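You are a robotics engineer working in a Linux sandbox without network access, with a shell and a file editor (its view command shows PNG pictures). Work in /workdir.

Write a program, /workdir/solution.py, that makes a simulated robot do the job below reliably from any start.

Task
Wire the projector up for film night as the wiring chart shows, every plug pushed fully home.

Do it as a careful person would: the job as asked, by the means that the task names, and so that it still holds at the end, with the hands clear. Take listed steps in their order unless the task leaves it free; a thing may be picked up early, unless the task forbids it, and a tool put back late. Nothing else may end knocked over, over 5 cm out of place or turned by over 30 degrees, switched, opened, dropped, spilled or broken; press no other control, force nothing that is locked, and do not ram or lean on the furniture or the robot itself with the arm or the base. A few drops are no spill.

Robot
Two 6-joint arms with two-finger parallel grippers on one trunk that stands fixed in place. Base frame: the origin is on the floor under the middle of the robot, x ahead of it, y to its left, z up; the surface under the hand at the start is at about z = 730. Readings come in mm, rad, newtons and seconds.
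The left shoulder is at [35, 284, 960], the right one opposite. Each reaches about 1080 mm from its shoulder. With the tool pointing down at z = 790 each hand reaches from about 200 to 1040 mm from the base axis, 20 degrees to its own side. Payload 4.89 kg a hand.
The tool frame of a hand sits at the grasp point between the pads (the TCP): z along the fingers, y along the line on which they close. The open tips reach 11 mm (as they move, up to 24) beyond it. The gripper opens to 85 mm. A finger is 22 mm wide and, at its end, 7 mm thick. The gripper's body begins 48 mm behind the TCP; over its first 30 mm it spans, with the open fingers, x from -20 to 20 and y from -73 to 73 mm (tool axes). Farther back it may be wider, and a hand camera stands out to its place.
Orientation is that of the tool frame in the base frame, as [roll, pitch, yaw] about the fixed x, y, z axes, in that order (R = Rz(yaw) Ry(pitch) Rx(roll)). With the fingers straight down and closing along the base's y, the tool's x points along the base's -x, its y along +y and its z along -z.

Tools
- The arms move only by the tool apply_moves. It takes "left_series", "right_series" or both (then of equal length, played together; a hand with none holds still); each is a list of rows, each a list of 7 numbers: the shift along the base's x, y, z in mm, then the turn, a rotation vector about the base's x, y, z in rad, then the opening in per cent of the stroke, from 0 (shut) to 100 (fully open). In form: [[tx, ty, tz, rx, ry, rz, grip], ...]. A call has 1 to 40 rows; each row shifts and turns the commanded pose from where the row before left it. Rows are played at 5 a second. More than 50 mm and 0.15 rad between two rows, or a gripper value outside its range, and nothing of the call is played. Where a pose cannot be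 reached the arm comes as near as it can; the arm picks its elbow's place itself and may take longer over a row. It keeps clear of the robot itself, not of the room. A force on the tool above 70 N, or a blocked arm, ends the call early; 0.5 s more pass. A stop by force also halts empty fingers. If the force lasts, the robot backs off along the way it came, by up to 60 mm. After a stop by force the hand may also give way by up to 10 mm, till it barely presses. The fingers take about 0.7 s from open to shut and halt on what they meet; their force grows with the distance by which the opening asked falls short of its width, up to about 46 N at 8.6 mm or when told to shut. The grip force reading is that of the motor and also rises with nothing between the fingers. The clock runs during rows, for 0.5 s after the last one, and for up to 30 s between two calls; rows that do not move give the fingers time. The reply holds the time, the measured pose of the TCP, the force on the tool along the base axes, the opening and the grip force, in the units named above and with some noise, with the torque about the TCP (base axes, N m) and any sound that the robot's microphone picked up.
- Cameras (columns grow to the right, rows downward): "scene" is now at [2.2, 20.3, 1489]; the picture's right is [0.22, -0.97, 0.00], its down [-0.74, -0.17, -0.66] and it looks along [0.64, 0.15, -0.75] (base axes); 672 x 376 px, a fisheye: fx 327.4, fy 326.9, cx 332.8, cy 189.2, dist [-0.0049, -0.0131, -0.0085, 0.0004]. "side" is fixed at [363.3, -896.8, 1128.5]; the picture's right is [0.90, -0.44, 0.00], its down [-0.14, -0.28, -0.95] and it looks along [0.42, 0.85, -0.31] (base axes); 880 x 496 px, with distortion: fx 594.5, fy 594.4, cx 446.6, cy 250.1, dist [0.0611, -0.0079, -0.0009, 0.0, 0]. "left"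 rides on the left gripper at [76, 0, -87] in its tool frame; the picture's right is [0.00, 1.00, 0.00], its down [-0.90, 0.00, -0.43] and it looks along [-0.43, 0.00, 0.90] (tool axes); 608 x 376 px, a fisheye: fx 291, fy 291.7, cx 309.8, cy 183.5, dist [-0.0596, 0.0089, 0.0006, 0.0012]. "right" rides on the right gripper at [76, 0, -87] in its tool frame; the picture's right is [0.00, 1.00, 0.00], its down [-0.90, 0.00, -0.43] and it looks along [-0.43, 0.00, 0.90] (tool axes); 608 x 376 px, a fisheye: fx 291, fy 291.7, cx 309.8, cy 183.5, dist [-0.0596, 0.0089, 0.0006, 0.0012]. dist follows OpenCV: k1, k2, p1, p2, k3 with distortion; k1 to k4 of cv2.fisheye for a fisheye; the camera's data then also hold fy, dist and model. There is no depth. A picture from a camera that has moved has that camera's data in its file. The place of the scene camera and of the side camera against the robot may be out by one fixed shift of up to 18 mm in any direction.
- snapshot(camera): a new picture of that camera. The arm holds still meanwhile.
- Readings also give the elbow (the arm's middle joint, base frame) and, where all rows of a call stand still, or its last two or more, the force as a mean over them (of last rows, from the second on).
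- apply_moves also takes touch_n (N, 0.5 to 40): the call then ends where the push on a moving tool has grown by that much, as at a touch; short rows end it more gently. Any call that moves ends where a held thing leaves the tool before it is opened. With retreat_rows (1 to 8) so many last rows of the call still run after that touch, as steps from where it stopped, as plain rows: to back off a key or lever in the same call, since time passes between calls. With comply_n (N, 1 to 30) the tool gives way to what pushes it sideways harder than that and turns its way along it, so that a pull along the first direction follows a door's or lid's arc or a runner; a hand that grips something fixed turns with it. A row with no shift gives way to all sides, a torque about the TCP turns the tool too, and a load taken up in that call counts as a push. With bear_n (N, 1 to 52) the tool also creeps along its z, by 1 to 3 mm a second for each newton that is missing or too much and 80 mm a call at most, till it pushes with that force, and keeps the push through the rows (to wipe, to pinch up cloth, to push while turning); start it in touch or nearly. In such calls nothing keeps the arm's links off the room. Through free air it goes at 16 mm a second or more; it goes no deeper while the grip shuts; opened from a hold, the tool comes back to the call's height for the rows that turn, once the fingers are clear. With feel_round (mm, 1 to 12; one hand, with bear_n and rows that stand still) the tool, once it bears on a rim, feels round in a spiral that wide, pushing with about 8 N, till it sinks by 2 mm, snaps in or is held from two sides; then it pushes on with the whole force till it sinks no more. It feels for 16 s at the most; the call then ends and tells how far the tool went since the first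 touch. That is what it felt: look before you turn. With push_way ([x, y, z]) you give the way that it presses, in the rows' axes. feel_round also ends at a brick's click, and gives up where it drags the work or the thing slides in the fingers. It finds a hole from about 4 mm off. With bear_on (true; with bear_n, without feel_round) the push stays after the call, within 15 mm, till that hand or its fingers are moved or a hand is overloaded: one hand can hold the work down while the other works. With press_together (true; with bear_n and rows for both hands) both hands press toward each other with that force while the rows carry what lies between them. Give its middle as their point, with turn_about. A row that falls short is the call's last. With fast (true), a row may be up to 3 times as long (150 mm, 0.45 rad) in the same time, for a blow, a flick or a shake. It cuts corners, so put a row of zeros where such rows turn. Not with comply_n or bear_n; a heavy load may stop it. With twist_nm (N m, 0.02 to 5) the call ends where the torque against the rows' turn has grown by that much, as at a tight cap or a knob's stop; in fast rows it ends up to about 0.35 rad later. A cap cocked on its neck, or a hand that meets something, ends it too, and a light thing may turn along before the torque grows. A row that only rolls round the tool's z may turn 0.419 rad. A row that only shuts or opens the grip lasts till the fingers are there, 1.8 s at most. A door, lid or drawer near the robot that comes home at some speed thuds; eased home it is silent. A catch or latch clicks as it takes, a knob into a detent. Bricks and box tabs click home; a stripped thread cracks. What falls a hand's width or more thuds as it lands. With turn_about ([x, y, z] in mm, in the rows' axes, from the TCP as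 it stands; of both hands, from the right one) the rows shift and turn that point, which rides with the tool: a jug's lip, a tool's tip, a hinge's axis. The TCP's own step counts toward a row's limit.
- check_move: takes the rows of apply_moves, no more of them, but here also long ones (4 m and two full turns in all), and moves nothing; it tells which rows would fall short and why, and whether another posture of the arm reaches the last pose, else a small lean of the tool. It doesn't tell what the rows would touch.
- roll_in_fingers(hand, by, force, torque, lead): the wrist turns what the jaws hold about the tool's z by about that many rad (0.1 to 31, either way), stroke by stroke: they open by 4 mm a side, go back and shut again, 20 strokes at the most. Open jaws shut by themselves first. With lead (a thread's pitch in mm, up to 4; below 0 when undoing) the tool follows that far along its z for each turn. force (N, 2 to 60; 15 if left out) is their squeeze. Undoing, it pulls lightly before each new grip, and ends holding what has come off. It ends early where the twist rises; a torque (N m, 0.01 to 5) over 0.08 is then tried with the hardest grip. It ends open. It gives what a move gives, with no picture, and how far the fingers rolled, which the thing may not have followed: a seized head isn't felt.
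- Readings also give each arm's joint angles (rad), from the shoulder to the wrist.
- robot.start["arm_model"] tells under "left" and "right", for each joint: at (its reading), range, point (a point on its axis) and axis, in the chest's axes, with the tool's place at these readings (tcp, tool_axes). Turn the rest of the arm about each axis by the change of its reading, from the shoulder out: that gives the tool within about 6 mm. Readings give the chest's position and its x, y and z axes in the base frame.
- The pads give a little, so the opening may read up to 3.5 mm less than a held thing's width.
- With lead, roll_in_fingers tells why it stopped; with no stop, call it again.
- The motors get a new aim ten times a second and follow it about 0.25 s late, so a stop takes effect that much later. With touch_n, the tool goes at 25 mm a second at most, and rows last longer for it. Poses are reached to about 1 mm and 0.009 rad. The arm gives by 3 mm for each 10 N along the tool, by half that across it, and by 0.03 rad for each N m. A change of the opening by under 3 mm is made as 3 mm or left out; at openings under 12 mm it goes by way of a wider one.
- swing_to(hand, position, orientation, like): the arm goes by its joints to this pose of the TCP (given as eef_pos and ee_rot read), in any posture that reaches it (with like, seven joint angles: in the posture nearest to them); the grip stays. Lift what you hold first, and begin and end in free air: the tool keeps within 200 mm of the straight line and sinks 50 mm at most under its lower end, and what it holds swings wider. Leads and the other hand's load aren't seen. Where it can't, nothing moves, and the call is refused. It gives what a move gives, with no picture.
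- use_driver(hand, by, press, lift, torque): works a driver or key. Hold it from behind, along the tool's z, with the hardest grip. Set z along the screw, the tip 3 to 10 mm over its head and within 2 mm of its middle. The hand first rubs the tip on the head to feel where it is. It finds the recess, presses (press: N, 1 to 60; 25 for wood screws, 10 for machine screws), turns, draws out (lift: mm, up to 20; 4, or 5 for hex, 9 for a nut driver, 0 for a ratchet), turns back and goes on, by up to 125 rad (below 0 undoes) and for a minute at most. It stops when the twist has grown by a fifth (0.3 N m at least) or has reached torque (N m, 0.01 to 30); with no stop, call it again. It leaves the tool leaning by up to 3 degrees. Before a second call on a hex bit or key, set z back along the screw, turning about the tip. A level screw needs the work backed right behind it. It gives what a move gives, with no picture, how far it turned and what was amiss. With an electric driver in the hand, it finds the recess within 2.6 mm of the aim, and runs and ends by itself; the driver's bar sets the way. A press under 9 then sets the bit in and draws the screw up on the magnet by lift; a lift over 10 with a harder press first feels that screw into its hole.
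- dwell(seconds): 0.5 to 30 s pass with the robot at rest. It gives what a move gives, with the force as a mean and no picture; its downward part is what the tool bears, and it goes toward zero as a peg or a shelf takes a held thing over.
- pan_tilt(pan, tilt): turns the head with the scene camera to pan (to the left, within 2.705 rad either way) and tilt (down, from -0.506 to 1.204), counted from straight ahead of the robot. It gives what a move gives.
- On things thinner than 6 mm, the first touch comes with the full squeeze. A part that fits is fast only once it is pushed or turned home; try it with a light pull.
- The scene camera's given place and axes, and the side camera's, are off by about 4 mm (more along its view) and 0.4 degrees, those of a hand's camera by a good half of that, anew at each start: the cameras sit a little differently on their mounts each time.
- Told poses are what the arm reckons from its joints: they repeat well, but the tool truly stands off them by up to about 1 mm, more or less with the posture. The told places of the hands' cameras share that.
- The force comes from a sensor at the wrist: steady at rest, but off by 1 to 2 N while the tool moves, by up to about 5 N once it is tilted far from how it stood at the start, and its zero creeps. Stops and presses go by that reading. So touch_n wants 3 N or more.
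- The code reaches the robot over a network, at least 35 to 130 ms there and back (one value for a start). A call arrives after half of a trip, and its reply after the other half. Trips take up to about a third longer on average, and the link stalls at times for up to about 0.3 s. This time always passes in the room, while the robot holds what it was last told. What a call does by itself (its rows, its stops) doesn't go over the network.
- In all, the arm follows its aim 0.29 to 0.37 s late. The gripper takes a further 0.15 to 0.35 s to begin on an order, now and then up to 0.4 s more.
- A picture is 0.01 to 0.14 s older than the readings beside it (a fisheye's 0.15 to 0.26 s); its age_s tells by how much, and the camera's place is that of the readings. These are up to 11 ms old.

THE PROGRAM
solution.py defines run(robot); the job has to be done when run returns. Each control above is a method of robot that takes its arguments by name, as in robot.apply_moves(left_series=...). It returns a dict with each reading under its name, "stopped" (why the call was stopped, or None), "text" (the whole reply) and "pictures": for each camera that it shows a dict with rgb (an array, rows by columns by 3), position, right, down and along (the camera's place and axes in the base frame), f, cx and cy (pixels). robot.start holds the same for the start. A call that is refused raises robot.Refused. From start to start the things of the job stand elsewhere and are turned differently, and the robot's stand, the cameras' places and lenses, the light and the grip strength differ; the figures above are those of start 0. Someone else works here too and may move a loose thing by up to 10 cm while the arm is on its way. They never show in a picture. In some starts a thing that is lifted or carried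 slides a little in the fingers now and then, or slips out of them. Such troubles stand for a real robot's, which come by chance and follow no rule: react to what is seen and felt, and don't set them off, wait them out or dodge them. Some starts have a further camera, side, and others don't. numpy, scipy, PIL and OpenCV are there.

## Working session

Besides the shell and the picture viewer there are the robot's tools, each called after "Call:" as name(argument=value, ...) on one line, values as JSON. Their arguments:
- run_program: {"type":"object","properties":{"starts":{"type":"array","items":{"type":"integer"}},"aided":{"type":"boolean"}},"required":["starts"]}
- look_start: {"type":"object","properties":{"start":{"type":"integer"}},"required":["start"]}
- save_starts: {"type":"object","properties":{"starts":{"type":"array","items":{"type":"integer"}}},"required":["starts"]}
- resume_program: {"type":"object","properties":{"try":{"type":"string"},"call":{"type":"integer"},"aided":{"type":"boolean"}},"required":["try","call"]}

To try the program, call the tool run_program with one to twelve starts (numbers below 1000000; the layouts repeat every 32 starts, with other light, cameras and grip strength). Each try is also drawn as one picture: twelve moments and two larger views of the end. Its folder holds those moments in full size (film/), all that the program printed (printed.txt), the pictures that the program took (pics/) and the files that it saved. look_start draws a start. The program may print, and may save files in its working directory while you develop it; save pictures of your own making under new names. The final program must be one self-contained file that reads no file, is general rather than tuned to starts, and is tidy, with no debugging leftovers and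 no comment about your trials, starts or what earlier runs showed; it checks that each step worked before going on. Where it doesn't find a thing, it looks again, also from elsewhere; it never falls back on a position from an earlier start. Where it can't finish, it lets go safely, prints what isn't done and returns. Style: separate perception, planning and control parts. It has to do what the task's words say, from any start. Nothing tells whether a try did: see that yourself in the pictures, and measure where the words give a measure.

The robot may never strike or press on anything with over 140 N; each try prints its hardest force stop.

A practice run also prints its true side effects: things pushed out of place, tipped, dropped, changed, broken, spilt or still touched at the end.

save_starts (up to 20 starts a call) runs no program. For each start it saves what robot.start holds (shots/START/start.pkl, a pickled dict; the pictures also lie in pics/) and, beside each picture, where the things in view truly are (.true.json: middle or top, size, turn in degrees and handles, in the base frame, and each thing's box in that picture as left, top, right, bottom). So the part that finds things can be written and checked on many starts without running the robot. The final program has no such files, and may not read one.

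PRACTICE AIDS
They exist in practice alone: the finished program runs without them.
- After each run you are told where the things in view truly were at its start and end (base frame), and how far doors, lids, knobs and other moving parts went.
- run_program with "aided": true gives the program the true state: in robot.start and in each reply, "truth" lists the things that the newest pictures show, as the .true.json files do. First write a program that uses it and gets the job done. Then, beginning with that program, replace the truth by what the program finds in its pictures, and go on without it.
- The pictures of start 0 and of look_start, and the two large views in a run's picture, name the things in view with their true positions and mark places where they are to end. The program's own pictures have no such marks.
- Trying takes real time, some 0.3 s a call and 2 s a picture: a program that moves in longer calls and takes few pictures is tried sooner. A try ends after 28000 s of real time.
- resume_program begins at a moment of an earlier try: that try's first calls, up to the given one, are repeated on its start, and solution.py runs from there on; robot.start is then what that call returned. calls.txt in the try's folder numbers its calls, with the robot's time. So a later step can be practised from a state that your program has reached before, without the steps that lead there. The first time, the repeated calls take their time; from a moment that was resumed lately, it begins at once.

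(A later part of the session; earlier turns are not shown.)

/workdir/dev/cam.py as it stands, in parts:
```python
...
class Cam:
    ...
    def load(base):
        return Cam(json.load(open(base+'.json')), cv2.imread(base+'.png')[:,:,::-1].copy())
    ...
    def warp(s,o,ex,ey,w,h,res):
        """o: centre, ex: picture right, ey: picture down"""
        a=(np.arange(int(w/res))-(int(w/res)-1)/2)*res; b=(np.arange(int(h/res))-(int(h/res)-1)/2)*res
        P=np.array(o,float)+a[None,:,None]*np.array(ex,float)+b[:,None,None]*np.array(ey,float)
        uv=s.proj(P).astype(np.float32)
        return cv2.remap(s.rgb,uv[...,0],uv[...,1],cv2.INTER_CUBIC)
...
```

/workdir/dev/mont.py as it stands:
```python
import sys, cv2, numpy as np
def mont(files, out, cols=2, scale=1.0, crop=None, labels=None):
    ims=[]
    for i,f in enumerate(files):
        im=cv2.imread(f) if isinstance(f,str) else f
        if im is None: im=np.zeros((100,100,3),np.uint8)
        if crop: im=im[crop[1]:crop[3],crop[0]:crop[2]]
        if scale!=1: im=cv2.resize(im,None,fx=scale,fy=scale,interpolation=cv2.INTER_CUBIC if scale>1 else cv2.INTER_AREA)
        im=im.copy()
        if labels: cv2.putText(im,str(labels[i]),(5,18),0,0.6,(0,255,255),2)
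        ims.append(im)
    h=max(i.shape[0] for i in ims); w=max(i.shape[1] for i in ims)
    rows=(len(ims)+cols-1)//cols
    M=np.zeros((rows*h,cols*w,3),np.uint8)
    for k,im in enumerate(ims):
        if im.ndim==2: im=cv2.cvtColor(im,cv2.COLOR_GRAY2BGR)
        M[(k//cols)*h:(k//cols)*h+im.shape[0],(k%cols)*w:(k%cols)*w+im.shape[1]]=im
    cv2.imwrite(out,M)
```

```bash
cd /workdir; cat > dev/base.py <<'E'
import numpy as np, cv2, pickle, json
from scipy.spatial.transform import Rotation as Rot
d=np.radians
LOG=open('log.txt','w')
def log(*a): print(*a,file=LOG,flush=True)
def tool_rot(yaw, lean):
    R0 = np.diag([-1.0, 1.0, -1.0])
    return Rot.from_euler('z', yaw).as_matrix() @ Rot.from_euler('y', -lean).as_matrix() @ R0

class H:
    def __init__(s, robot):
        s.r = robot; s.last = robot.start; s.grip = {'left':100., 'right':100.}; s.n=0
    def pose(s, h):
        return np.array(s.last[h+'_eef_pos'],float), Rot.from_euler('xyz', s.last[h+'_ee_rot']).as_matrix()
    def rows(s, h, p, R, grip=None, step=45., n=1):
        p0, R0 = s.pose(h)
        d = np.array(p,float)-p0
        rv = Rot.from_matrix(R@R0.T).as_rotvec() if R is not None else np.zeros(3)
        n = int(max(n, np.ceil(np.linalg.norm(d)/step), np.ceil(np.linalg.norm(rv)/0.14)))
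        if grip is not None: s.grip[h]=grip
        return [[*(d/n), *(rv/n), s.grip[h]] for _ in range(n)]
    def play(s,h,rows,tag='',**kw):
        rows=[[float(x) for x in r] for r in rows]
        s.last = s.r.apply_moves(**{h+'_series': rows}, **kw); s.n+=1
        extra=[l for l in s.last['text'].split('\n') if not l.startswith(('left','right','clock','chest','head'))]
        log(s.n,tag,h,s.last[h+'_eef_pos'],np.round(s.last[h+'_ee_rot'],3),'F',s.last[h+'_contact_force'],'T',s.last[h+'_ft_torque'],'w',s.last[h+'_grip_width'],s.last[h+'_grip_force'],'t',s.last['clock'],[e[:260] for e in extra])
        return s.last
    def go(s, h, p, R=None, grip=None, step=45., n=1, settle=2, **kw):
        rows = s.rows(h,p,R,grip,step,n)+[[0]*6+[s.grip[h]]]*(0 if kw else settle)
        return s.play(h,rows,'go %s'%np.round(p,1),**kw)
    def snap(s,c): s.n+=1; return s.r.snapshot(camera=c)
    def shift(s,h,v,n=1,grip=None,settle=0,tag='shift',**kw):
        if grip is not None: s.grip[h]=grip
        return s.play(h,[[*(np.array(v,float)/n),0,0,0,s.grip[h]]]*n+[[0]*6+[s.grip[h]]]*settle,tag,**kw)

def pick(h,hand,c,yaw,w,lean=d(15)):
    a=np.array([np.cos(yaw),np.sin(yaw),0]); R=tool_rot(yaw,lean)
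    zt=730.5+24*np.cos(lean)+11*np.sin(lean)
    p=np.array(c,float)-a*(3+(zt-c[2])*np.tan(lean)); p[2]=zt
    h.go(hand,p+[0,0,120],R,grip=(w+12)/0.85)
    h.go(hand,p+[0,0,15],R); h.snap(hand)
    h.go(hand,p,R,n=3)
    h.shift(hand,[0,0,0],grip=0,settle=3); h.snap(hand)
    p,R=h.pose(hand)
    held=(R.T@(np.array(c)-p)); held[1]=0
    h.shift(hand,[0,0,100],n=5,settle=2); h.snap(hand)
    return held
E
cat dev/base.py > solution.py; cat >> solution.py <<'E'

def run(robot):
    h=H(robot)
    h.go('right',[700,-300,1000],tool_rot(0,0))
    held=pick(h,'left',[758,326,736],d(94),12)
    R=tool_rot(0,d(15)); a=np.array([1.,0,0])
    S=np.array([880,153.5,780.3])
    h.go('left',S-a*(25+60)-R@held+[0,0,30],R); h.snap('left')
    h.go('left',S-a*(25+8)-R@held,R); h.snap('left')
    Rr=tool_rot(d(75),d(40))
    h.go('right',[800,0,900],Rr)
    h.go('right',[815,20,800],Rr); h.snap('right')
    h.shift('left',a*14,n=14,touch_n=4); h.snap('left'); h.snap('right')
    h.shift('left',[0,0,0],n=10,bear_n=25,feel_round=4,push_way=[1,0,0],tag='feel'); h.snap('left'); h.snap('right')
    h.shift('left',[0,0,0],n=3)
    h.shift('left',-a*1,n=2,settle=2)
    h.shift('left',[0,0,0],grip=28,settle=3)
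    h.shift('left',[-10,0,60],n=4,settle=2); h.snap('left'); h.snap('right')
E
```

```text
(no output)
```

Call:
run_program(starts=[0])

```text
start 0: the program ran to its end; ended at 39 s after 28 calls; force stops 0; side effects: none; picture: runs/005_start0/film.png
truly, at the start (base frame, mm): red lead middle [774.0, 122.0, 733.0]; red plug middle [758.0, 326.0, 736.0], turned 4.0 degrees; red plug middle [786.0, -82.0, 736.0], turned -176.0 degrees; green lead middle [763.0, -32.0, 733.0]; green plug middle [721.0, 237.0, 735.0], turned 8.0 degrees; green plug middle [801.0, -301.0, 735.0], turned -172.0 degrees; black lead middle [825.0, -268.0, 733.0]; black plug middle [825.0, -23.0, 736.0], turned 0.0 degrees; black plug middle [822.0, -512.0, 736.0], turned 180.0 degrees; blue lead middle [644.0, -184.0, 733.0]; blue plug middle [645.0, 23.0, 737.0], turned -1.0 degrees; blue plug middle [639.0, -390.0, 737.0], turned 179.0 degrees; loudspeaker middle [916.0, 280.0, 806.0], turned -86.0 degrees
truly, at the end (base frame, mm): red lead middle [781.0, 70.0, 751.0]; red plug middle [865.0, 155.0, 782.0], turned -90.0 degrees; red plug middle [795.0, -111.0, 736.0], turned 173.0 degrees; green lead middle [763.0, -32.0, 733.0]; green plug middle [721.0, 237.0, 735.0], turned 8.0 degrees; green plug middle [801.0, -301.0, 735.0], turned -172.0 degrees; black lead middle [825.0, -268.0, 733.0]; black plug middle [825.0, -23.0, 736.0], turned 0.0 degrees; black plug middle [822.0, -512.0, 736.0], turned 180.0 degrees; blue lead middle [644.0, -184.0, 733.0]; blue plug middle [645.0, 23.0, 737.0], turned -1.0 degrees; blue plug middle [639.0, -390.0, 737.0], turned 179.0 degrees; loudspeaker middle [916.0, 280.0, 806.0], turned -86.0 degrees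; projector middle [962.0, -64.0, 776.0], turned -91.0 degrees; wiring chart middle [1166.0, -72.0, 917.0], turned -88.0 degrees
```

```bash
cd /workdir; cut -c1-520 runs/005_start0/log.txt; python3 -c "
import sys,cv2,glob; sys.path.insert(0,'dev')
from mont import mont
fs=sorted(glob.glob('runs/005_start0/pics/*.png'))[4:]
mont([cv2.imread(f)[::-1,::-1] for f in fs],'view/a.png',4,scale=1.5,labels=[f[-13:] for f in fs],crop=(140,0,460,260))
"
```

```text
1 go [ 700 -300 1000] right [699.7, -299.7, 999.9] [-3.140e+00 -2.000e-03  3.142e+00] F [-0.2, -0.3, -0.2] T [0.05, -0.03, -0.04] w 85.3 0.1 t 1.9 []
2 go [758.6 317.5 876.5] left [758.7, 316.8, 876.4] [-3.138  0.26  -1.501] F [-0.6, -0.2, 0.3] T [0.0, -0.08, -0.02] w 24.4 0.0 t 5.4 []
3 go [758.6 317.5 771.5] left [758.8, 317.7, 771.8] [-3.141  0.26  -1.503] F [-0.6, 0.6, 0.2] T [-0.1, -0.08, -0.02] w 24.4 0.1 t 7.1 []
5 go [758.6 317.5 756.5] left [758.5, 318.1, 756.2] [ 3.138  0.267 -1.496] F [-0.7, 0.9, 0.6] T [-0.16, -0.11, 0.0] w 24.4 0.1 t 8.9 []
6 shift left [758.5, 318.1, 756.3] [ 3.14   0.267 -1.496] F [-0.3, 0.8, 0.9] T [-0.16, -0.05, 0.01] w 12.0 45.3 t 10.8 []
8 shift left [757.8, 317.5, 855.9] [ 3.138  0.267 -1.496] F [-0.1, 0.1, 0.1] T [-0.04, -0.01, -0.01] w 12.0 45.8 t 13.0 []
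10 go [787.2 153.5 830.6] left [786.8, 152.7, 830.9] [-3.14   0.262 -3.141] F [-0.6, -0.6, -0.3] T [0.08, -0.11, 0.03] w 12.0 45.7 t 16.6 []
12 go [839.2 153.5 800.6] left [838.9, 153.8, 800.7] [-3.14   0.262 -3.141] F [-0.9, -0.7, 0.1] T [0.11, -0.13, 0.05] w 12.0 45.4 t 18.1 []
14 go [800   0 900] right [800.2, -0.4, 899.8] [ 3.14   0.7   -1.836] F [3.0, 0.7, 0.5] T [-0.09, 0.31, 0.27] w 85.3 0.2 t 21.5 []
15 go [815  20 800] right [814.3, 19.9, 800.3] [ 3.14   0.7   -1.836] F [3.0, 0.7, 0.4] T [-0.09, 0.34, 0.27] w 85.3 0.0 t 23.2 []
17 shift left [849.3, 155.0, 801.2] [-3.14   0.262 -3.141] F [0.2, 0.1, 0.1] T [0.07, -0.13, 0.03] w 12.0 45.6 t 26.3 ["stopped in row 12 (left hand): the force on the tool changed by as much as was asked; the commanded pose now lies on the row's line, as far along as the tool got"]
20 feel left [858.9, 154.5, 803.0] [ 3.122  0.155 -3.138] F [-2.1, -0.3, -1.0] T [0.07, -0.06, 0.02] w 12.0 45.9 t 32.5 ['the left tool went since the first touch: [8.3, -0.3, 1.6]', 'heard: snap', 'stopped in row 10 (left hand): it sank and bears again, or is held from two sides; the commanded pose is now the measured one']
23 shift left [858.9, 154.5, 803.0] [ 3.122  0.157 -3.138] F [-1.0, -0.6, -0.8] T [0.05, -0.09, 0.01] w 12.0 45.8 t 34.0 []
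24 shift left [858.8, 154.5, 802.9] [ 3.122  0.159 -3.138] F [2.6, -0.9, -1.0] T [0.09, -0.17, 0.02] w 12.0 45.4 t 35.5 []
25 shift left [857.7, 154.3, 802.9] [ 3.122  0.159 -3.138] F [-0.3, -0.3, -0.1] T [0.03, -0.06, 0.02] w 23.7 0.1 t 37.4 []
26 shift left [848.0, 154.5, 862.6] [ 3.122  0.159 -3.138] F [-0.3, -0.1, -0.1] T [0.01, -0.07, 0.0] w 23.7 0.0 t 39.3 []
```

View /workdir/view/a.png

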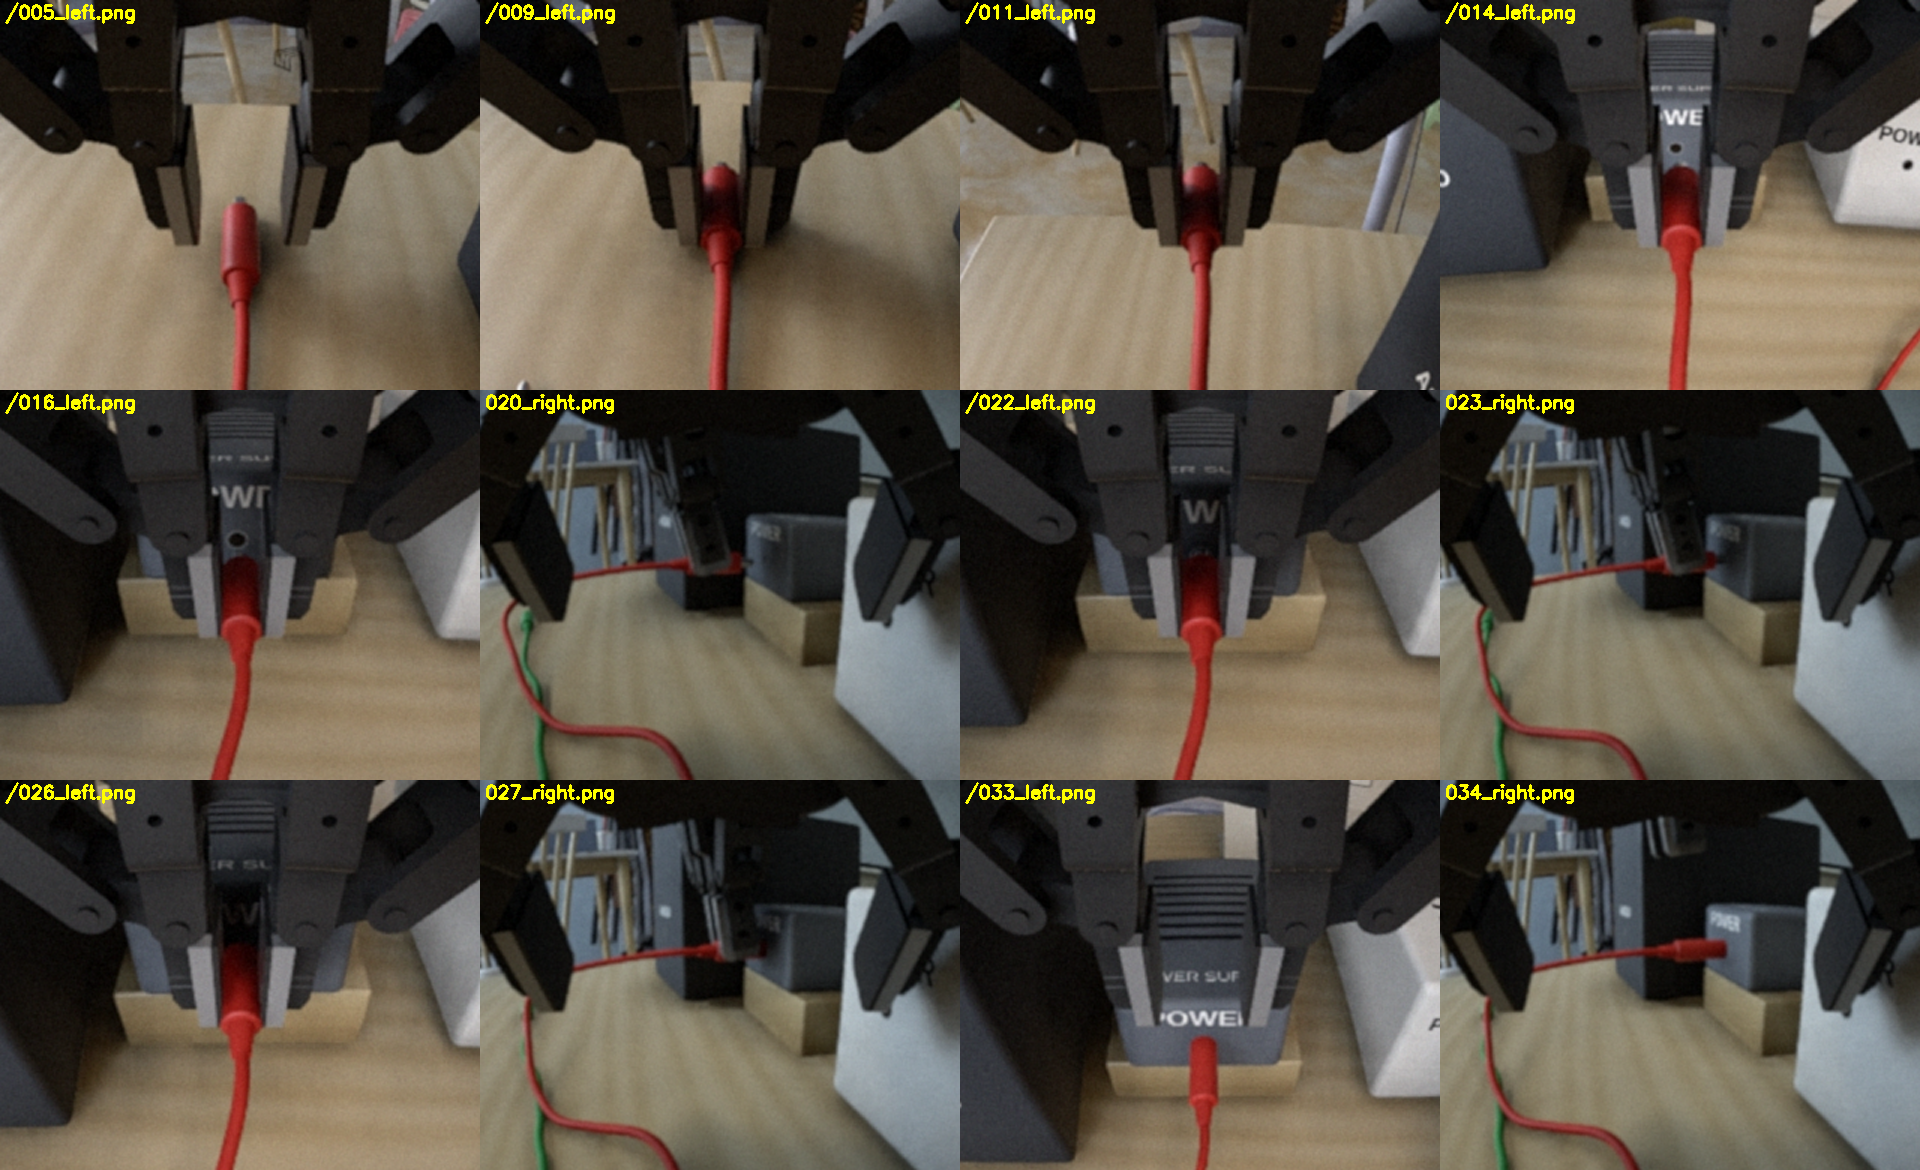

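```bash
cd /workdir; cat >> dev/base.py <<'E'

def exact(h,hand,p,R):
    h.go(hand,p,R)
    for i in range(2):
        h.go(hand,p,R,settle=1)

def insert(h,hand,held,S,yaw,pin,off=(0,0),lean=d(15),fmax=35):
    R=tool_rot(yaw,lean); a=np.array([np.cos(yaw),np.sin(yaw),0]); s=np.array([-a[1],a[0],0])
    S=np.array(S,float)+off[0]*s+[0,0,off[1]]
    p=S-a*(15+pin+4)-R@held
    h.go(hand,p-a*60+[0,0,50],R)
    h.go(hand,p-a*20,R)
    exact(h,hand,p,R); h.snap(hand)
    log('home at',np.round(p+a*(pin+4),1))
    for k in range(18):
        r=h.shift(hand,a*1.5,settle=2,tag='in')
        if -np.dot(r[hand+'_contact_force'],a)>fmax or abs(np.dot(r[hand+'_contact_force'],a))>fmax: break
    h.snap(hand)
    f=abs(np.dot(r[hand+'_contact_force'],a))
    h.shift(hand,-a*f*0.16,settle=2,tag='relax')
    h.shift(hand,[0,0,0],grip=(r[hand+'_grip_width']+12)/.85,settle=2)
    h.shift(hand,-a*12+[0,0,60],n=4,settle=2); h.snap(hand)
    h.shift(hand,-a*50+[0,0,60],n=4)
E
cat dev/base.py > solution.py; cat >> solution.py <<'E'

def body(h,hand,name,side):
    h.go(hand,[720,side*200,1000],tool_rot(0,0))
    T=[t for t in h.snap(hand)['truth'] if t['name']==name+' plug' and t['centre'][2]<760]
    t=max(T,key=lambda t:side*t['centre'][1]); yaw=d(t['yaw']+90); a=np.array([np.cos(yaw),np.sin(yaw),0])
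    log(t)
    return np.array(t['centre'])-a*(t['size'][2]/2-25),yaw,t['size'][0]

def run(robot):
    h=H(robot)
    h.go('right',[700,-500,1000],tool_rot(0,0))
    held=pick(h,'left',*body(h,'left','green',1))
    insert(h,'left',held,[836.7,274.4,782],d(4),14)
    held=pick(h,'left',*body(h,'left','black',1))
    insert(h,'left',held,[875,-152.3,782],d(-1),9)
    h.go('left',[700,300,1000],tool_rot(0,0))
    held=pick(h,'right',*body(h,'right','green',-1))
    insert(h,'right',held,[877,-31.5,782],d(-1),14)
    h.go('right',[720,-200,1000],tool_rot(0,0))
E
```

```text
(no output)
```

Call:
run_program(starts=[0], aided=true)

```text
start 0: the program ran to its end; ended at 162 s after 123 calls; force stops 1, the hardest at 74 N; side effects: none; picture: runs/006_start0/film.png
truly, at the start (base frame, mm): red lead middle [774.0, 122.0, 733.0]; red plug middle [758.0, 326.0, 736.0], turned 4.0 degrees; red plug middle [786.0, -82.0, 736.0], turned -176.0 degrees; green lead middle [763.0, -32.0, 733.0]; green plug middle [721.0, 237.0, 735.0], turned 8.0 degrees; green plug middle [801.0, -301.0, 735.0], turned -172.0 degrees; black lead middle [825.0, -268.0, 733.0]; black plug middle [825.0, -23.0, 736.0], turned 0.0 degrees; black plug middle [822.0, -512.0, 736.0], turned 180.0 degrees; blue lead middle [644.0, -184.0, 733.0]; blue plug middle [645.0, 23.0, 737.0], turned -1.0 degrees; blue plug middle [639.0, -390.0, 737.0], turned 179.0 degrees; loudspeaker middle [916.0, 280.0, 806.0], turned -86.0 degrees
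truly, at the end (base frame, mm): red lead middle [774.0, 122.0, 733.0]; red plug middle [758.0, 326.0, 736.0], turned 4.0 degrees; red plug middle [786.0, -82.0, 736.0], turned -176.0 degrees; green lead middle [717.0, 119.0, 747.0]; green plug middle [827.0, 273.0, 782.0], turned -86.0 degrees; green plug middle [857.0, -38.0, 739.0], turned -104.0 degrees; black lead middle [825.0, -268.0, 733.0]; black plug middle [825.0, -23.0, 736.0], turned 0.0 degrees; black plug middle [822.0, -512.0, 736.0], turned 180.0 degrees; blue lead middle [644.0, -184.0, 733.0]; blue plug middle [645.0, 23.0, 737.0], turned -1.0 degrees; blue plug middle [639.0, -390.0, 737.0], turned 179.0 degrees; loudspeaker middle [919.0, 280.0, 806.0], turned -86.0 degrees; projector middle [967.0, -67.0, 776.0], turned -90.0 degrees
```

```bash
cd /workdir; sed -e 's/ left//; s/ right//; s/\[ *-\?3\.1[0-9e+]* */[/' runs/006_start0/log.txt | cut -c1-210 | awk 'NR>7' | head -105
```

```text
10 shift [722.6, 225.9, 856.4] [0.265 -1.437] F [-0.1, 0.3, -0.7] T [-0.03, -0.01, 0.0] w 10.9 45.9 t 15.1 []
12 go [735.1 267.3 853.5] [734.8, 267.0, 854.2] [0.263 -3.066] F [0.0, -0.8, -0.3] T [0.1, -0.05, 0.04] w 10.9 45.4 t 18.7 []
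13 go [775.  270.1 803.5] [774.8, 269.5, 803.6] [0.26  -3.072] F [-0.6, -0.6, -0.4] T [0.08, -0.11, 0.04] w 10.9 45.6 t 20.2 []
14 go [795.  271.5 803.5] [794.9, 272.0, 803.8] [0.26  -3.072] F [-0.9, -1.1, 0.0] T [0.14, -0.14, 0.06] w 10.9 45.8 t 21.5 []
15 go [795.  271.5 803.5] [794.9, 271.9, 803.9] [0.26  -3.072] F [-0.8, -1.0, -0.1] T [0.13, -0.13, 0.05] w 10.9 46.2 t 22.6 []
16 go [795.  271.5 803.5] [795.1, 270.8, 802.3] [0.269 -3.072] F [-0.5, -0.8, -0.1] T [0.1, -0.1, 0.05] w 10.9 46.0 t 23.7 []
home at [812.9 272.7 803.5]
18 in [796.8, 271.5, 802.5] [0.269 -3.072] F [-0.5, -0.6, -0.3] T [0.07, -0.09, 0.03] w 10.9 45.8 t 25.1 []
19 in [797.8, 271.5, 802.3] [0.269 -3.072] F [-0.6, -0.4, -0.5] T [0.03, -0.11, 0.03] w 10.9 45.7 t 26.4 []
20 in [800.1, 271.1, 802.4] [0.269 -3.072] F [-0.6, -0.4, -0.5] T [0.05, -0.11, 0.02] w 10.9 46.1 t 27.7 []
21 in [800.9, 271.3, 802.7] [0.269 -3.072] F [-1.5, -0.1, 0.4] T [0.08, -0.07, 0.05] w 10.9 45.8 t 29.0 []
22 in [802.4, 272.1, 802.9] [0.269 -3.072] F [-2.2, 0.0, 0.2] T [0.1, -0.15, 0.07] w 10.9 46.1 t 30.3 []
23 in [804.0, 271.9, 803.3] [0.267 -3.07 ] F [-3.7, 0.9, 0.5] T [0.14, -0.09, 0.12] w 10.9 45.9 t 31.6 []
24 in [805.4, 271.9, 803.1] [0.265 -3.07 ] F [-3.5, 1.0, -0.1] T [0.18, -0.11, 0.15] w 10.9 46.0 t 33.0 []
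25 in [806.6, 272.0, 802.9] [0.265 -3.07 ] F [-4.3, 1.7, -0.1] T [0.09, -0.08, 0.12] w 10.9 45.9 t 34.3 []
26 in [807.8, 272.4, 803.0] [0.264 -3.07 ] F [-6.4, 1.3, 0.1] T [0.14, -0.09, 0.14] w 10.9 46.0 t 35.6 []
27 in [808.3, 272.4, 803.2] [0.262 -3.07 ] F [-7.7, 1.1, 0.5] T [0.16, -0.01, 0.15] w 10.9 45.7 t 36.9 []
28 in [809.1, 272.3, 803.3] [0.262 -3.07 ] F [-9.1, 1.1, 0.8] T [0.13, 0.03, 0.13] w 10.9 46.0 t 38.2 []
29 in [810.7, 272.5, 803.2] [0.262 -3.07 ] F [-8.8, 0.9, 1.0] T [0.09, 0.03, 0.1] w 10.9 45.4 t 39.5 []
30 in [813.0, 272.6, 803.2] [0.262 -3.072] F [-9.0, 0.6, 0.7] T [0.13, -0.01, 0.1] w 10.9 45.5 t 40.8 ['heard: snap']
31 in [813.5, 272.8, 803.3] [0.26  -3.072] F [-9.3, 1.1, 0.6] T [0.12, 0.09, 0.09] w 10.9 45.8 t 42.1 []
32 in [813.6, 272.8, 803.4] [0.257 -3.072] F [-14.3, 0.6, 1.5] T [0.15, 0.12, 0.08] w 10.9 46.6 t 43.4 []
33 in [814.4, 272.6, 803.0] [0.253 -3.073] F [-16.6, 0.3, 2.1] T [0.08, 0.23, 0.04] w 10.9 45.8 t 44.7 []
34 in [815.3, 272.1, 803.0] [0.251 -3.072] F [-17.8, -0.6, 2.3] T [0.09, 0.2, 0.09] w 10.9 45.6 t 46.0 []
35 in [816.9, 272.0, 802.9] [0.251 -3.072] F [-18.0, -0.9, 2.5] T [0.07, 0.23, 0.12] w 10.9 45.5 t 47.3 []
37 relax [816.8, 272.1, 802.8] [0.257 -3.072] F [-10.1, -1.4, 1.2] T [0.08, 0.09, 0.08] w 10.9 45.8 t 48.7 []
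38 shift [816.7, 272.1, 802.8] [0.257 -3.072] F [-1.2, -0.7, -0.1] T [0.09, -0.19, 0.04] w 23.1 0.0 t 50.8 []
39 shift [807.5, 272.4, 862.8] [0.265 -3.071] F [-0.5, -0.6, -0.4] T [0.08, -0.1, 0.03] w 23.1 0.1 t 52.7 []
41 shift [757.1, 268.2, 922.7] [0.267 -3.072] F [0.3, -1.0, -0.3] T [0.14, 0.02, 0.04] w 23.1 0.0 t 54.3 []
42 go [ 720  200 1000] [719.7, 200.0, 1000.7] [0.     3.141] F [0.0, 0.0, 0.0] T [0.0, 0.0, -0.01] w 23.1 0.0 t 56.0 []
{'name': 'black plug', 'centre': [825.0, -23.0, 736.0], 'size': [21.0, 12.0, 49.0], 'yaw': 0.0, 'tilt': 90, 'foot_top_z': [730.0, 742.0]}
44 go [825.  -31.  876.5] [820.4, -21.9, 881.6] [0.248 -1.637] F [-0.1, 1.0, 0.5] T [-0.17, -0.01, 0.0] w 33.3 0.0 t 59.2 []
45 go [825.  -31.  771.5] [829.1, -37.6, 784.5] [-3.07   0.237 -1.555] F [-27.1, 10.2, 25.0] T [-0.92, -2.37, -0.07] w 32.5 0.0 t 60.9 []
47 go [825.  -31.  756.5] [832.6, -45.0, 785.2] [-3.037  0.227 -1.558] F [-18.7, 3.7, 7.6] T [-0.39, -1.15, -0.22] w 32.5 0.1 t 61.9 ['stops so far: 1, the hardest at 74 N', 'stopped in row 3 (left hand): the f
48 shift [831.9, -41.3, 783.2] [-3.07   0.239 -1.557] F [-0.1, 0.6, 0.2] T [-0.09, -0.03, 0.0] w 0.0 34.9 t 63.8 ['stops so far: 1, the hardest at 74 N']
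50 shift [831.0, -40.1, 862.5] [-3.069  0.237 -1.557] F [0.0, 0.5, 0.2] T [-0.07, -0.02, 0.0] w 0.0 35.1 t 65.6 ['stops so far: 1, the hardest at 74 N']
52 go [ 767.2 -150.4  878.2] [767.5, -151.3, 878.7] [0.262 3.117] F [-0.3, -0.3, 0.0] T [0.04, -0.05, 0.04] w 0.0 35.2 t 69.2 ['stops so far: 1, the hardest at 74 N']
53 go [ 807.2 -151.1  828.2] [806.9, -150.7, 827.7] [0.263  3.128] F [-0.6, -0.5, -0.3] T [0.06, -0.11, 0.03] w 0.0 34.8 t 70.7 ['stops so far: 1, the hardest at 74 N']
54 go [ 827.2 -151.5  828.2] [827.4, -151.7, 828.3] [0.263  3.128] F [-0.4, -0.1, -0.4] T [0.01, -0.09, 0.01] w 0.0 34.8 t 72.0 ['stops so far: 1, the hardest at 74 N']
55 go [ 827.2 -151.5  828.2] [827.3, -151.8, 828.5] [0.262 3.117] F [-0.5, -0.2, -0.2] T [0.02, -0.09, 0.01] w 0.0 35.0 t 73.1 ['stops so far: 1, the hardest at 74 N']
56 go [ 827.2 -151.5  828.2] [827.4, -151.2, 828.0] [0.257 3.124] F [0.0, -0.5, 0.0] T [0.06, -0.03, 0.04] w 0.0 35.1 t 74.2 ['stops so far: 1, the hardest at 74 N']
home at [ 840.2 -151.7  828.2]
58 in [828.4, -151.0, 827.9] [0.257 3.124] F [-0.4, -0.6, -0.2] T [0.08, -0.08, 0.05] w 0.0 34.8 t 75.6 ['stops so far: 1, the hardest at 74 N']
59 in [830.1, -150.4, 827.9] [0.257 3.124] F [-0.8, -0.9, -0.1] T [0.1, -0.14, 0.06] w 0.0 34.7 t 76.9 ['stops so far: 1, the hardest at 74 N']
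60 in [831.2, -151.3, 827.8] [0.257 3.124] F [-0.7, -0.3, 0.4] T [0.03, -0.1, 0.04] w 0.0 34.7 t 78.2 ['stops so far: 1, the hardest at 74 N']
61 in [833.1, -150.8, 828.0] [0.257 3.124] F [-1.2, -0.7, -0.1] T [0.09, -0.18, 0.04] w 0.0 35.1 t 79.5 ['stops so far: 1, the hardest at 74 N']
62 in [834.1, -150.6, 828.1] [0.257 3.124] F [-0.7, -0.2, 0.2] T [0.02, -0.1, 0.03] w 0.0 34.9 t 80.8 ['stops so far: 1, the hardest at 74 N']
63 in [835.9, -150.8, 827.8] [0.257 3.124] F [-0.6, -0.2, -0.1] T [0.02, -0.11, 0.03] w 0.0 35.2 t 82.1 ['stops so far: 1, the hardest at 74 N']
64 in [836.8, -150.7, 828.1] [0.257 3.124] F [-0.7, -0.5, 0.0] T [0.06, -0.12, 0.03] w 0.0 34.6 t 83.4 ['stops so far: 1, the hardest at 74 N']
65 in [839.1, -151.0, 827.8] [0.257 3.124] F [-0.5, -0.5, 0.1] T [0.05, -0.09, 0.02] w 0.0 34.8 t 84.7 ['stops so far: 1, the hardest at 74 N']
66 in [839.9, -150.8, 827.8] [0.257 3.124] F [-0.6, -0.3, 0.0] T [0.03, -0.09, 0.02] w 0.0 34.7 t 86.0 ['stops so far: 1, the hardest at 74 N']
67 in [842.1, -150.5, 827.7] [0.257 3.124] F [-0.8, -0.8, -0.1] T [0.1, -0.13, 0.04] w 0.0 35.1 t 87.3 ['stops so far: 1, the hardest at 74 N']
68 in [843.4, -151.2, 827.8] [0.257 3.124] F [-0.4, -0.1, 0.3] T [-0.01, -0.07, 0.02] w 0.0 35.1 t 88.6 ['stops so far: 1, the hardest at 74 N']
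69 in [844.2, -151.0, 828.0] [0.258 3.124] F [-0.3, 0.1, -0.1] T [-0.03, -0.06, 0.0] w 0.0 35.2 t 89.9 ['stops so far: 1, the hardest at 74 N']
70 in [845.6, -150.5, 827.8] [0.26  3.124] F [-0.7, -0.4, -0.4] T [0.03, -0.14, 0.02] w 0.0 34.3 t 91.4 ['stops so far: 1, the hardest at 74 N']
71 in [846.9, -149.9, 827.9] [0.262  3.125] F [-1.0, -0.3, -0.1] T [0.04, -0.16, 0.02] w 0.0 35.0 t 92.8 ['stops so far: 1, the hardest at 74 N']
72 in [846.9, -149.9, 827.9] [0.262  3.125] F [-0.8, -0.4, -0.1] T [0.03, -0.14, 0.02] w 0.0 34.9 t 93.7 ['stops so far: 1, the hardest at 74 N']
73 in [847.6, -149.2, 828.1] [0.264  3.125] F [-0.7, -0.7, 0.3] T [0.09, -0.11, 0.04] w 0.0 35.1 t 95.0 ['stops so far: 1, the hardest at 74 N']
74 in [848.3, -149.0, 828.0] [0.265  3.124] F [-0.2, -0.4, -0.1] T [0.05, -0.05, 0.03] w 0.0 34.4 t 96.5 ['stops so far: 1, the hardest at 74 N']
75 in [848.8, -148.5, 828.2] [0.265  3.124] F [-0.1, -0.7, 0.1] T [0.09, -0.04, 0.03] w 0.0 34.8 t 97.9 ['stops so far: 1, the hardest at 74 N']
77 relax [848.8, -148.5, 828.3] [0.265  3.124] F [-0.7, -0.9, 0.1] T [0.11, -0.12, 0.05] w 0.0 34.8 t 99.4 ['stops so far: 1, the hardest at 74 N']
78 shift [848.8, -148.5, 828.3] [0.265  3.124] F [-0.3, -0.7, 0.0] T [0.08, -0.06, 0.05] w 12.0 0.0 t 101.3 ['stops so far: 1, the hardest at 74 N']
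79 shift [838.5, -148.4, 887.6] [0.265  3.124] F [-0.9, -0.2, -0.4] T [0.03, -0.17, 0.01] w 12.0 0.1 t 103.3 ['stops so far: 1, the hardest at 74 N']
81 shift [789.5, -148.2, 947.8] [0.267  3.125] F [0.0, -0.7, -0.5] T [0.09, -0.04, 0.05] w 12.0 0.1 t 104.9 ['stops so far: 1, the hardest at 74 N']
82 go [ 700  300 1000] [700.1, 299.7, 999.6] [-0.005 -3.14 ] F [-0.3, 0.0, 0.2] T [-0.01, -0.05, -0.02] w 12.0 0.1 t 108.2 ['stops so far: 1, the hardest at 74 N']
83 go [ 720 -200 1000] [719.8, -200.0, 999.7] [-2.000e-03  3.142e+00] F [0.2, -0.5, 0.0] T [0.1, 0.03, -0.02] w 85.3 0.1 t 110.7 ['stops so far: 1, the hardest at 74 N']
{'name': 'green plug', 'centre': [778.0, -189.0, 736.0], 'size': [11.0, 11.0, 54.0], 'yaw': -160.0, 'tilt': 90, 'foot_top_z': [729.0, 742.0]}
85 go [ 774.4 -179.1  876.5] [775.2, -179.8, 876.9] [0.267 1.921] F [-1.0, -0.3, 0.7] T [0.08, -0.16, -0.01] w 22.9 0.0 t 113.7 ['stops so far: 1, the hardest at 74 N']
86 go [ 774.4 -179.1  771.5] [773.9, -179.3, 771.3] [0.257 1.921] F [-0.7, -0.1, 0.2] T [0.03, -0.11, 0.0] w 22.9 0.1 t 115.4 ['stops so far: 1, the hardest at 74 N']
88 go [ 774.4 -179.1  756.5] [774.5, -178.4, 756.7] [0.265  1.913] F [-1.0, -0.3, 0.0] T [0.06, -0.14, -0.01] w 22.9 0.0 t 117.2 ['stops so far: 1, the hardest at 74 N']
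89 shift [774.5, -178.4, 756.8] [0.265  1.913] F [-0.9, -0.5, 0.5] T [0.1, -0.14, -0.01] w 10.9 45.8 t 119.3 ['stops so far: 1, the hardest at 74 N']
91 shift [774.1, -178.3, 856.8] [0.265  1.913] F [-0.4, -0.3, -0.4] T [0.04, -0.07, -0.03] w 10.9 45.9 t 121.5 ['stops so far: 1, the hardest at 74 N']
93 go [774.9 -29.7 852.8] [775.7, -30.1, 853.0] [0.265  3.129] F [0.5, 0.7, 0.4] T [-0.08, 0.04, -0.06] w 10.9 45.8 t 124.4 ['stops so far: 1, the hardest at 74 N']
94 go [814.9 -30.4 802.8] [814.5, -30.8, 802.4] [0.255 3.127] F [0.9, 0.3, 0.5] T [-0.03, 0.11, -0.02] w 10.9 45.9 t 125.9 ['stops so far: 1, the hardest at 74 N']
95 go [834.9 -30.8 802.8] [835.1, -30.5, 803.5] [0.264 3.119] F [0.5, 0.5, 0.4] T [-0.03, 0.06, -0.05] w 10.9 45.9 t 127.2 ['stops so far: 1, the hardest at 74 N']
96 go [834.9 -30.8 802.8] [835.3, -30.4, 802.3] [0.265  3.129] F [0.2, 0.0, 0.5] T [0.0, 0.01, -0.04] w 10.9 45.9 t 128.3 ['stops so far: 1, the hardest at 74 N']
97 go [834.9 -30.8 802.8] [834.4, -31.6, 803.2] [0.263 3.119] F [0.7, 0.5, -0.1] T [-0.05, 0.07, -0.05] w 10.9 45.8 t 129.4 ['stops so far: 1, the hardest at 74 N']
home at [852.9 -31.1 802.8]
99 in [836.3, -31.1, 802.9] [0.263 3.119] F [0.1, 0.4, 0.1] T [-0.03, 0.01, -0.02] w 10.9 45.8 t 130.8 ['stops so far: 1, the hardest at 74 N']
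100 in [837.2, -30.6, 803.1] [0.263 3.119] F [0.5, 0.3, 0.2] T [-0.04, 0.06, -0.02] w 10.9 45.7 t 132.1 ['stops so far: 1, the hardest at 74 N']
101 in [839.1, -31.2, 803.1] [0.263 3.119] F [0.9, 0.2, 0.5] T [-0.01, 0.1, -0.02] w 10.9 46.2 t 133.4 ['stops so far: 1, the hardest at 74 N']
102 in [840.0, -30.8, 803.0] [0.263 3.119] F [1.0, 0.3, 0.6] T [-0.03, 0.12, -0.02] w 10.9 45.5 t 134.7 ['stops so far: 1, the hardest at 74 N']
103 in [842.1, -31.0, 803.0] [0.263 3.119] F [0.5, 0.5, 0.5] T [-0.06, 0.11, -0.03] w 10.9 45.3 t 136.0 ['stops so far: 1, the hardest at 74 N']
104 in [842.1, -30.9, 803.2] [0.26  3.117] F [-3.0, -0.9, 1.3] T [-0.02, 0.13, -0.06] w 10.9 45.2 t 137.3 ['stops so far: 1, the hardest at 74 N']
105 in [842.3, -30.9, 803.4] [0.255 3.119] F [-9.1, -0.9, 2.1] T [-0.04, 0.28, -0.06] w 10.9 45.5 t 138.6 ['stops so far: 1, the hardest at 74 N']
106 in [842.3, -30.8, 803.5] [0.251  3.117] F [-12.5, -1.5, 2.3] T [-0.07, 0.32, -0.1] w 10.9 45.7 t 140.0 ['stops so far: 1, the hardest at 74 N']
107 in [842.4, -30.9, 803.5] [0.249  3.117] F [-15.9, -2.9, 2.4] T [-0.06, 0.37, -0.14] w 10.9 45.6 t 141.3 ['stops so far: 1, the hardest at 74 N']
108 in [842.6, -30.8, 803.6] [0.244 3.117] F [-22.1, -2.7, 3.3] T [-0.08, 0.5, -0.15] w 10.9 45.4 t 142.6 ['stops so far: 1, the hardest at 74 N']
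109 in [842.7, -30.8, 803.4] [0.241  3.117] F [-25.0, -3.5, 3.7] T [-0.09, 0.5, -0.19] w 10.9 45.8 t 143.9 ['stops so far: 1, the hardest at 74 N']
110 in [843.6, -30.9, 802.1] [0.234  3.117] F [-28.4, -3.7, 1.6] T [-0.06, 0.68, -0.18] w 10.9 45.7 t 145.3 ['stops so far: 1, the hardest at 74 N']
111 in [844.2, -30.8, 801.2] [0.234  3.117] F [-28.7, -3.6, 1.2] T [-0.05, 0.65, -0.16] w 10.9 45.7 t 146.6 ['stops so far: 1, the hardest at 74 N']
112 in [845.8, -31.0, 800.7] [0.232  3.117] F [-29.1, -4.4, 0.3] T [-0.01, 0.72, -0.17] w 10.9 45.3 t 147.9 ['stops so far: 1, the hardest at 74 N']
113 in [847.2, -31.2, 800.6] [0.232  3.119] F [-29.6, -3.8, -0.2] T [-0.08, 0.66, -0.18] w 10.9 45.8 t 149.2 ['stops so far: 1, the hardest at 74 N']
114 in [848.5, -31.0, 800.6] [0.232  3.117] F [-29.6, -4.7, -0.1] T [-0.14, 0.68, -0.22] w 10.9 45.8 t 150.5 ['stops so far: 1, the hardest at 74 N']
115 in [850.0, -31.3, 800.5] [0.232  3.119] F [-29.6, -4.2, -0.5] T [-0.1, 0.73, -0.17] w 10.9 46.4 t 151.8 ['stops so far: 1, the hardest at 74 N']
116 in [852.3, -31.2, 800.4] [0.232  3.117] F [-29.3, -5.7, -1.0] T [-0.1, 0.64, -0.21] w 10.9 45.9 t 153.1 ['stops so far: 1, the hardest at 74 N']
118 relax [852.0, -31.4, 800.0] [0.244  3.119] F [-14.0, -2.3, -2.7] T [-0.08, 0.38, -0.12] w 10.9 45.6 t 154.5 ['stops so far: 1, the hardest at 74 N']
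119 shift [852.0, -31.3, 800.2] [0.244  3.119] F [0.1, 0.5, 0.5] T [-0.07, 0.0, -0.04] w 22.4 0.1 t 156.6 ['stops so far: 1, the hardest at 74 N']
120 shift [844.4, -30.8, 863.4] [0.26  3.117] F [0.3, 0.5, 0.8] T [-0.05, 0.06, -0.03] w 22.4 0.0 t 158.5 ['stops so far: 1, the hardest at 74 N']
122 shift [794.4, -30.1, 923.3] [0.262 3.117] F [0.4, 0.5, 0.2] T [-0.08, 0.04, -0.04] w 22.4 0.1 t 160.1 ['stops so far: 1, the hardest at 74 N']
123 go [ 720 -200 1000] [720.3, -199.8, 999.0] [-2.000e-03 -3.142e+00] F [-0.1, 0.6, 0.0] T [-0.09, 0.03, -0.03] w 22.4 0.1 t 162.2 ['stops so far: 1, the hardest at 74 N']
```

```bash
cd /workdir; cat dev/base.py > solution.py; cat >> solution.py <<'E'

def run(robot):
    h=H(robot)
    h.go('left',[650,450,1000],tool_rot(0,0))
    h.go('right',[1000,-250,1050],tool_rot(0,d(-10))); h.snap('right')
    h.go('right',[650,-550,1000],tool_rot(0,0))
    h.go('left',[1000,190,1050],tool_rot(0,d(-10))); h.snap('left')
    h.go('left',[650,450,1000],tool_rot(0,0))
    out=[]
    for hand,sg in (('left',1),('right',-1)):
        p0,R0=h.pose(hand)
        for yaw,lean,z in ((0,15,802),(90,15,756),(-90,15,756),(90,15,880),(-90,15,880)):
            for x in (640,760,880):
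                R=tool_rot(d(yaw),d(lean)); p=np.array([x,sg*600,z])
                rows=[[*(p-p0),*Rot.from_matrix(R@R0.T).as_rotvec(),100]]+[[0,-sg*30,0,0,0,0,100]]*39
                r=robot.check_move(**{hand+'_series':[[float(v) for v in q] for q in rows]})
                r.pop('truth',None)
                log(hand,yaw,lean,z,x,r)
E
```

```text
(no output)
```

Call:
run_program(starts=[0])

```text
start 0: the program ran to its end; ended at 14 s after 37 calls; force stops 0; side effects: none; picture: runs/007_start0/film.png
truly, at the start (base frame, mm): red lead middle [774.0, 122.0, 733.0]; red plug middle [758.0, 326.0, 736.0], turned 4.0 degrees; red plug middle [786.0, -82.0, 736.0], turned -176.0 degrees; green lead middle [763.0, -32.0, 733.0]; green plug middle [721.0, 237.0, 735.0], turned 8.0 degrees; green plug middle [801.0, -301.0, 735.0], turned -172.0 degrees; black lead middle [825.0, -268.0, 733.0]; black plug middle [825.0, -23.0, 736.0], turned 0.0 degrees; black plug middle [822.0, -512.0, 736.0], turned 180.0 degrees; blue lead middle [644.0, -184.0, 733.0]; blue plug middle [645.0, 23.0, 737.0], turned -1.0 degrees; blue plug middle [639.0, -390.0, 737.0], turned 179.0 degrees; loudspeaker middle [916.0, 280.0, 806.0], turned -86.0 degrees
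truly, at the end (base frame, mm): red lead middle [774.0, 122.0, 733.0]; red plug middle [758.0, 326.0, 736.0], turned 4.0 degrees; red plug middle [786.0, -82.0, 736.0], turned -176.0 degrees; green lead middle [763.0, -32.0, 733.0]; green plug middle [721.0, 237.0, 735.0], turned 8.0 degrees; green plug middle [801.0, -301.0, 735.0], turned -172.0 degrees; black lead middle [825.0, -268.0, 733.0]; black plug middle [825.0, -23.0, 736.0], turned 0.0 degrees; black plug middle [822.0, -512.0, 736.0], turned 180.0 degrees; blue lead middle [644.0, -184.0, 733.0]; blue plug middle [645.0, 23.0, 737.0], turned -1.0 degrees; blue plug middle [639.0, -390.0, 737.0], turned 179.0 degrees; loudspeaker middle [916.0, 280.0, 806.0], turned -86.0 degrees
```

```bash
cd /workdir; sed -n '8,9p' runs/007_start0/log.txt | cut -c1-1500; python3 -c "
import sys,cv2,glob; sys.path.insert(0,'dev')
from cam import *
from mont import mont
fs=sorted(glob.glob('runs/007_start0/pics/*.png'))[4:]
mont([Cam.load(f[:-4]).warp([1000,y,750],[0,-1,0],[-1,0,0],700,360,0.75)[:,:,::-1] for f,y in zip(fs[::-1],(150,-250))],'view/a.png',2)
"
```

```text
left 0 15 802 880 {'stopped': None, 'text': 'left hand would fall short: row 25, 26, 27, 28, 29, 30, 31, 32, 33, 34, 35, 36, 37, 38, 39, 40 (row 25: joint 3 at its end (1 is at the shoulder); short by 11.0 mm and 0.0 rad; no clear posture reaches the last pose from here)', 'left hand would fall short': 'row 25, 26, 27, 28, 29, 30, 31, 32, 33, 34, 35, 36, 37, 38, 39, 40 (row 25: joint 3 at its end (1 is at the shoulder); short by 11.0 mm and 0.0 rad; no clear posture reaches the last pose from here)', 'pictures': {}}
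left 90 15 756 640 {'stopped': None, 'text': 'left hand would fall short: row 30, 31, 32, 33, 34, 35, 36, 37, 38, 39, 40 (row 30: joint 3 at its end (1 is at the shoulder); short by 31.0 mm and 0.0 rad; no clear posture reaches the last pose from here)', 'left hand would fall short': 'row 30, 31, 32, 33, 34, 35, 36, 37, 38, 39, 40 (row 30: joint 3 at its end (1 is at the shoulder); short by 31.0 mm and 0.0 rad; no clear posture reaches the last pose from here)', 'pictures': {}}
```

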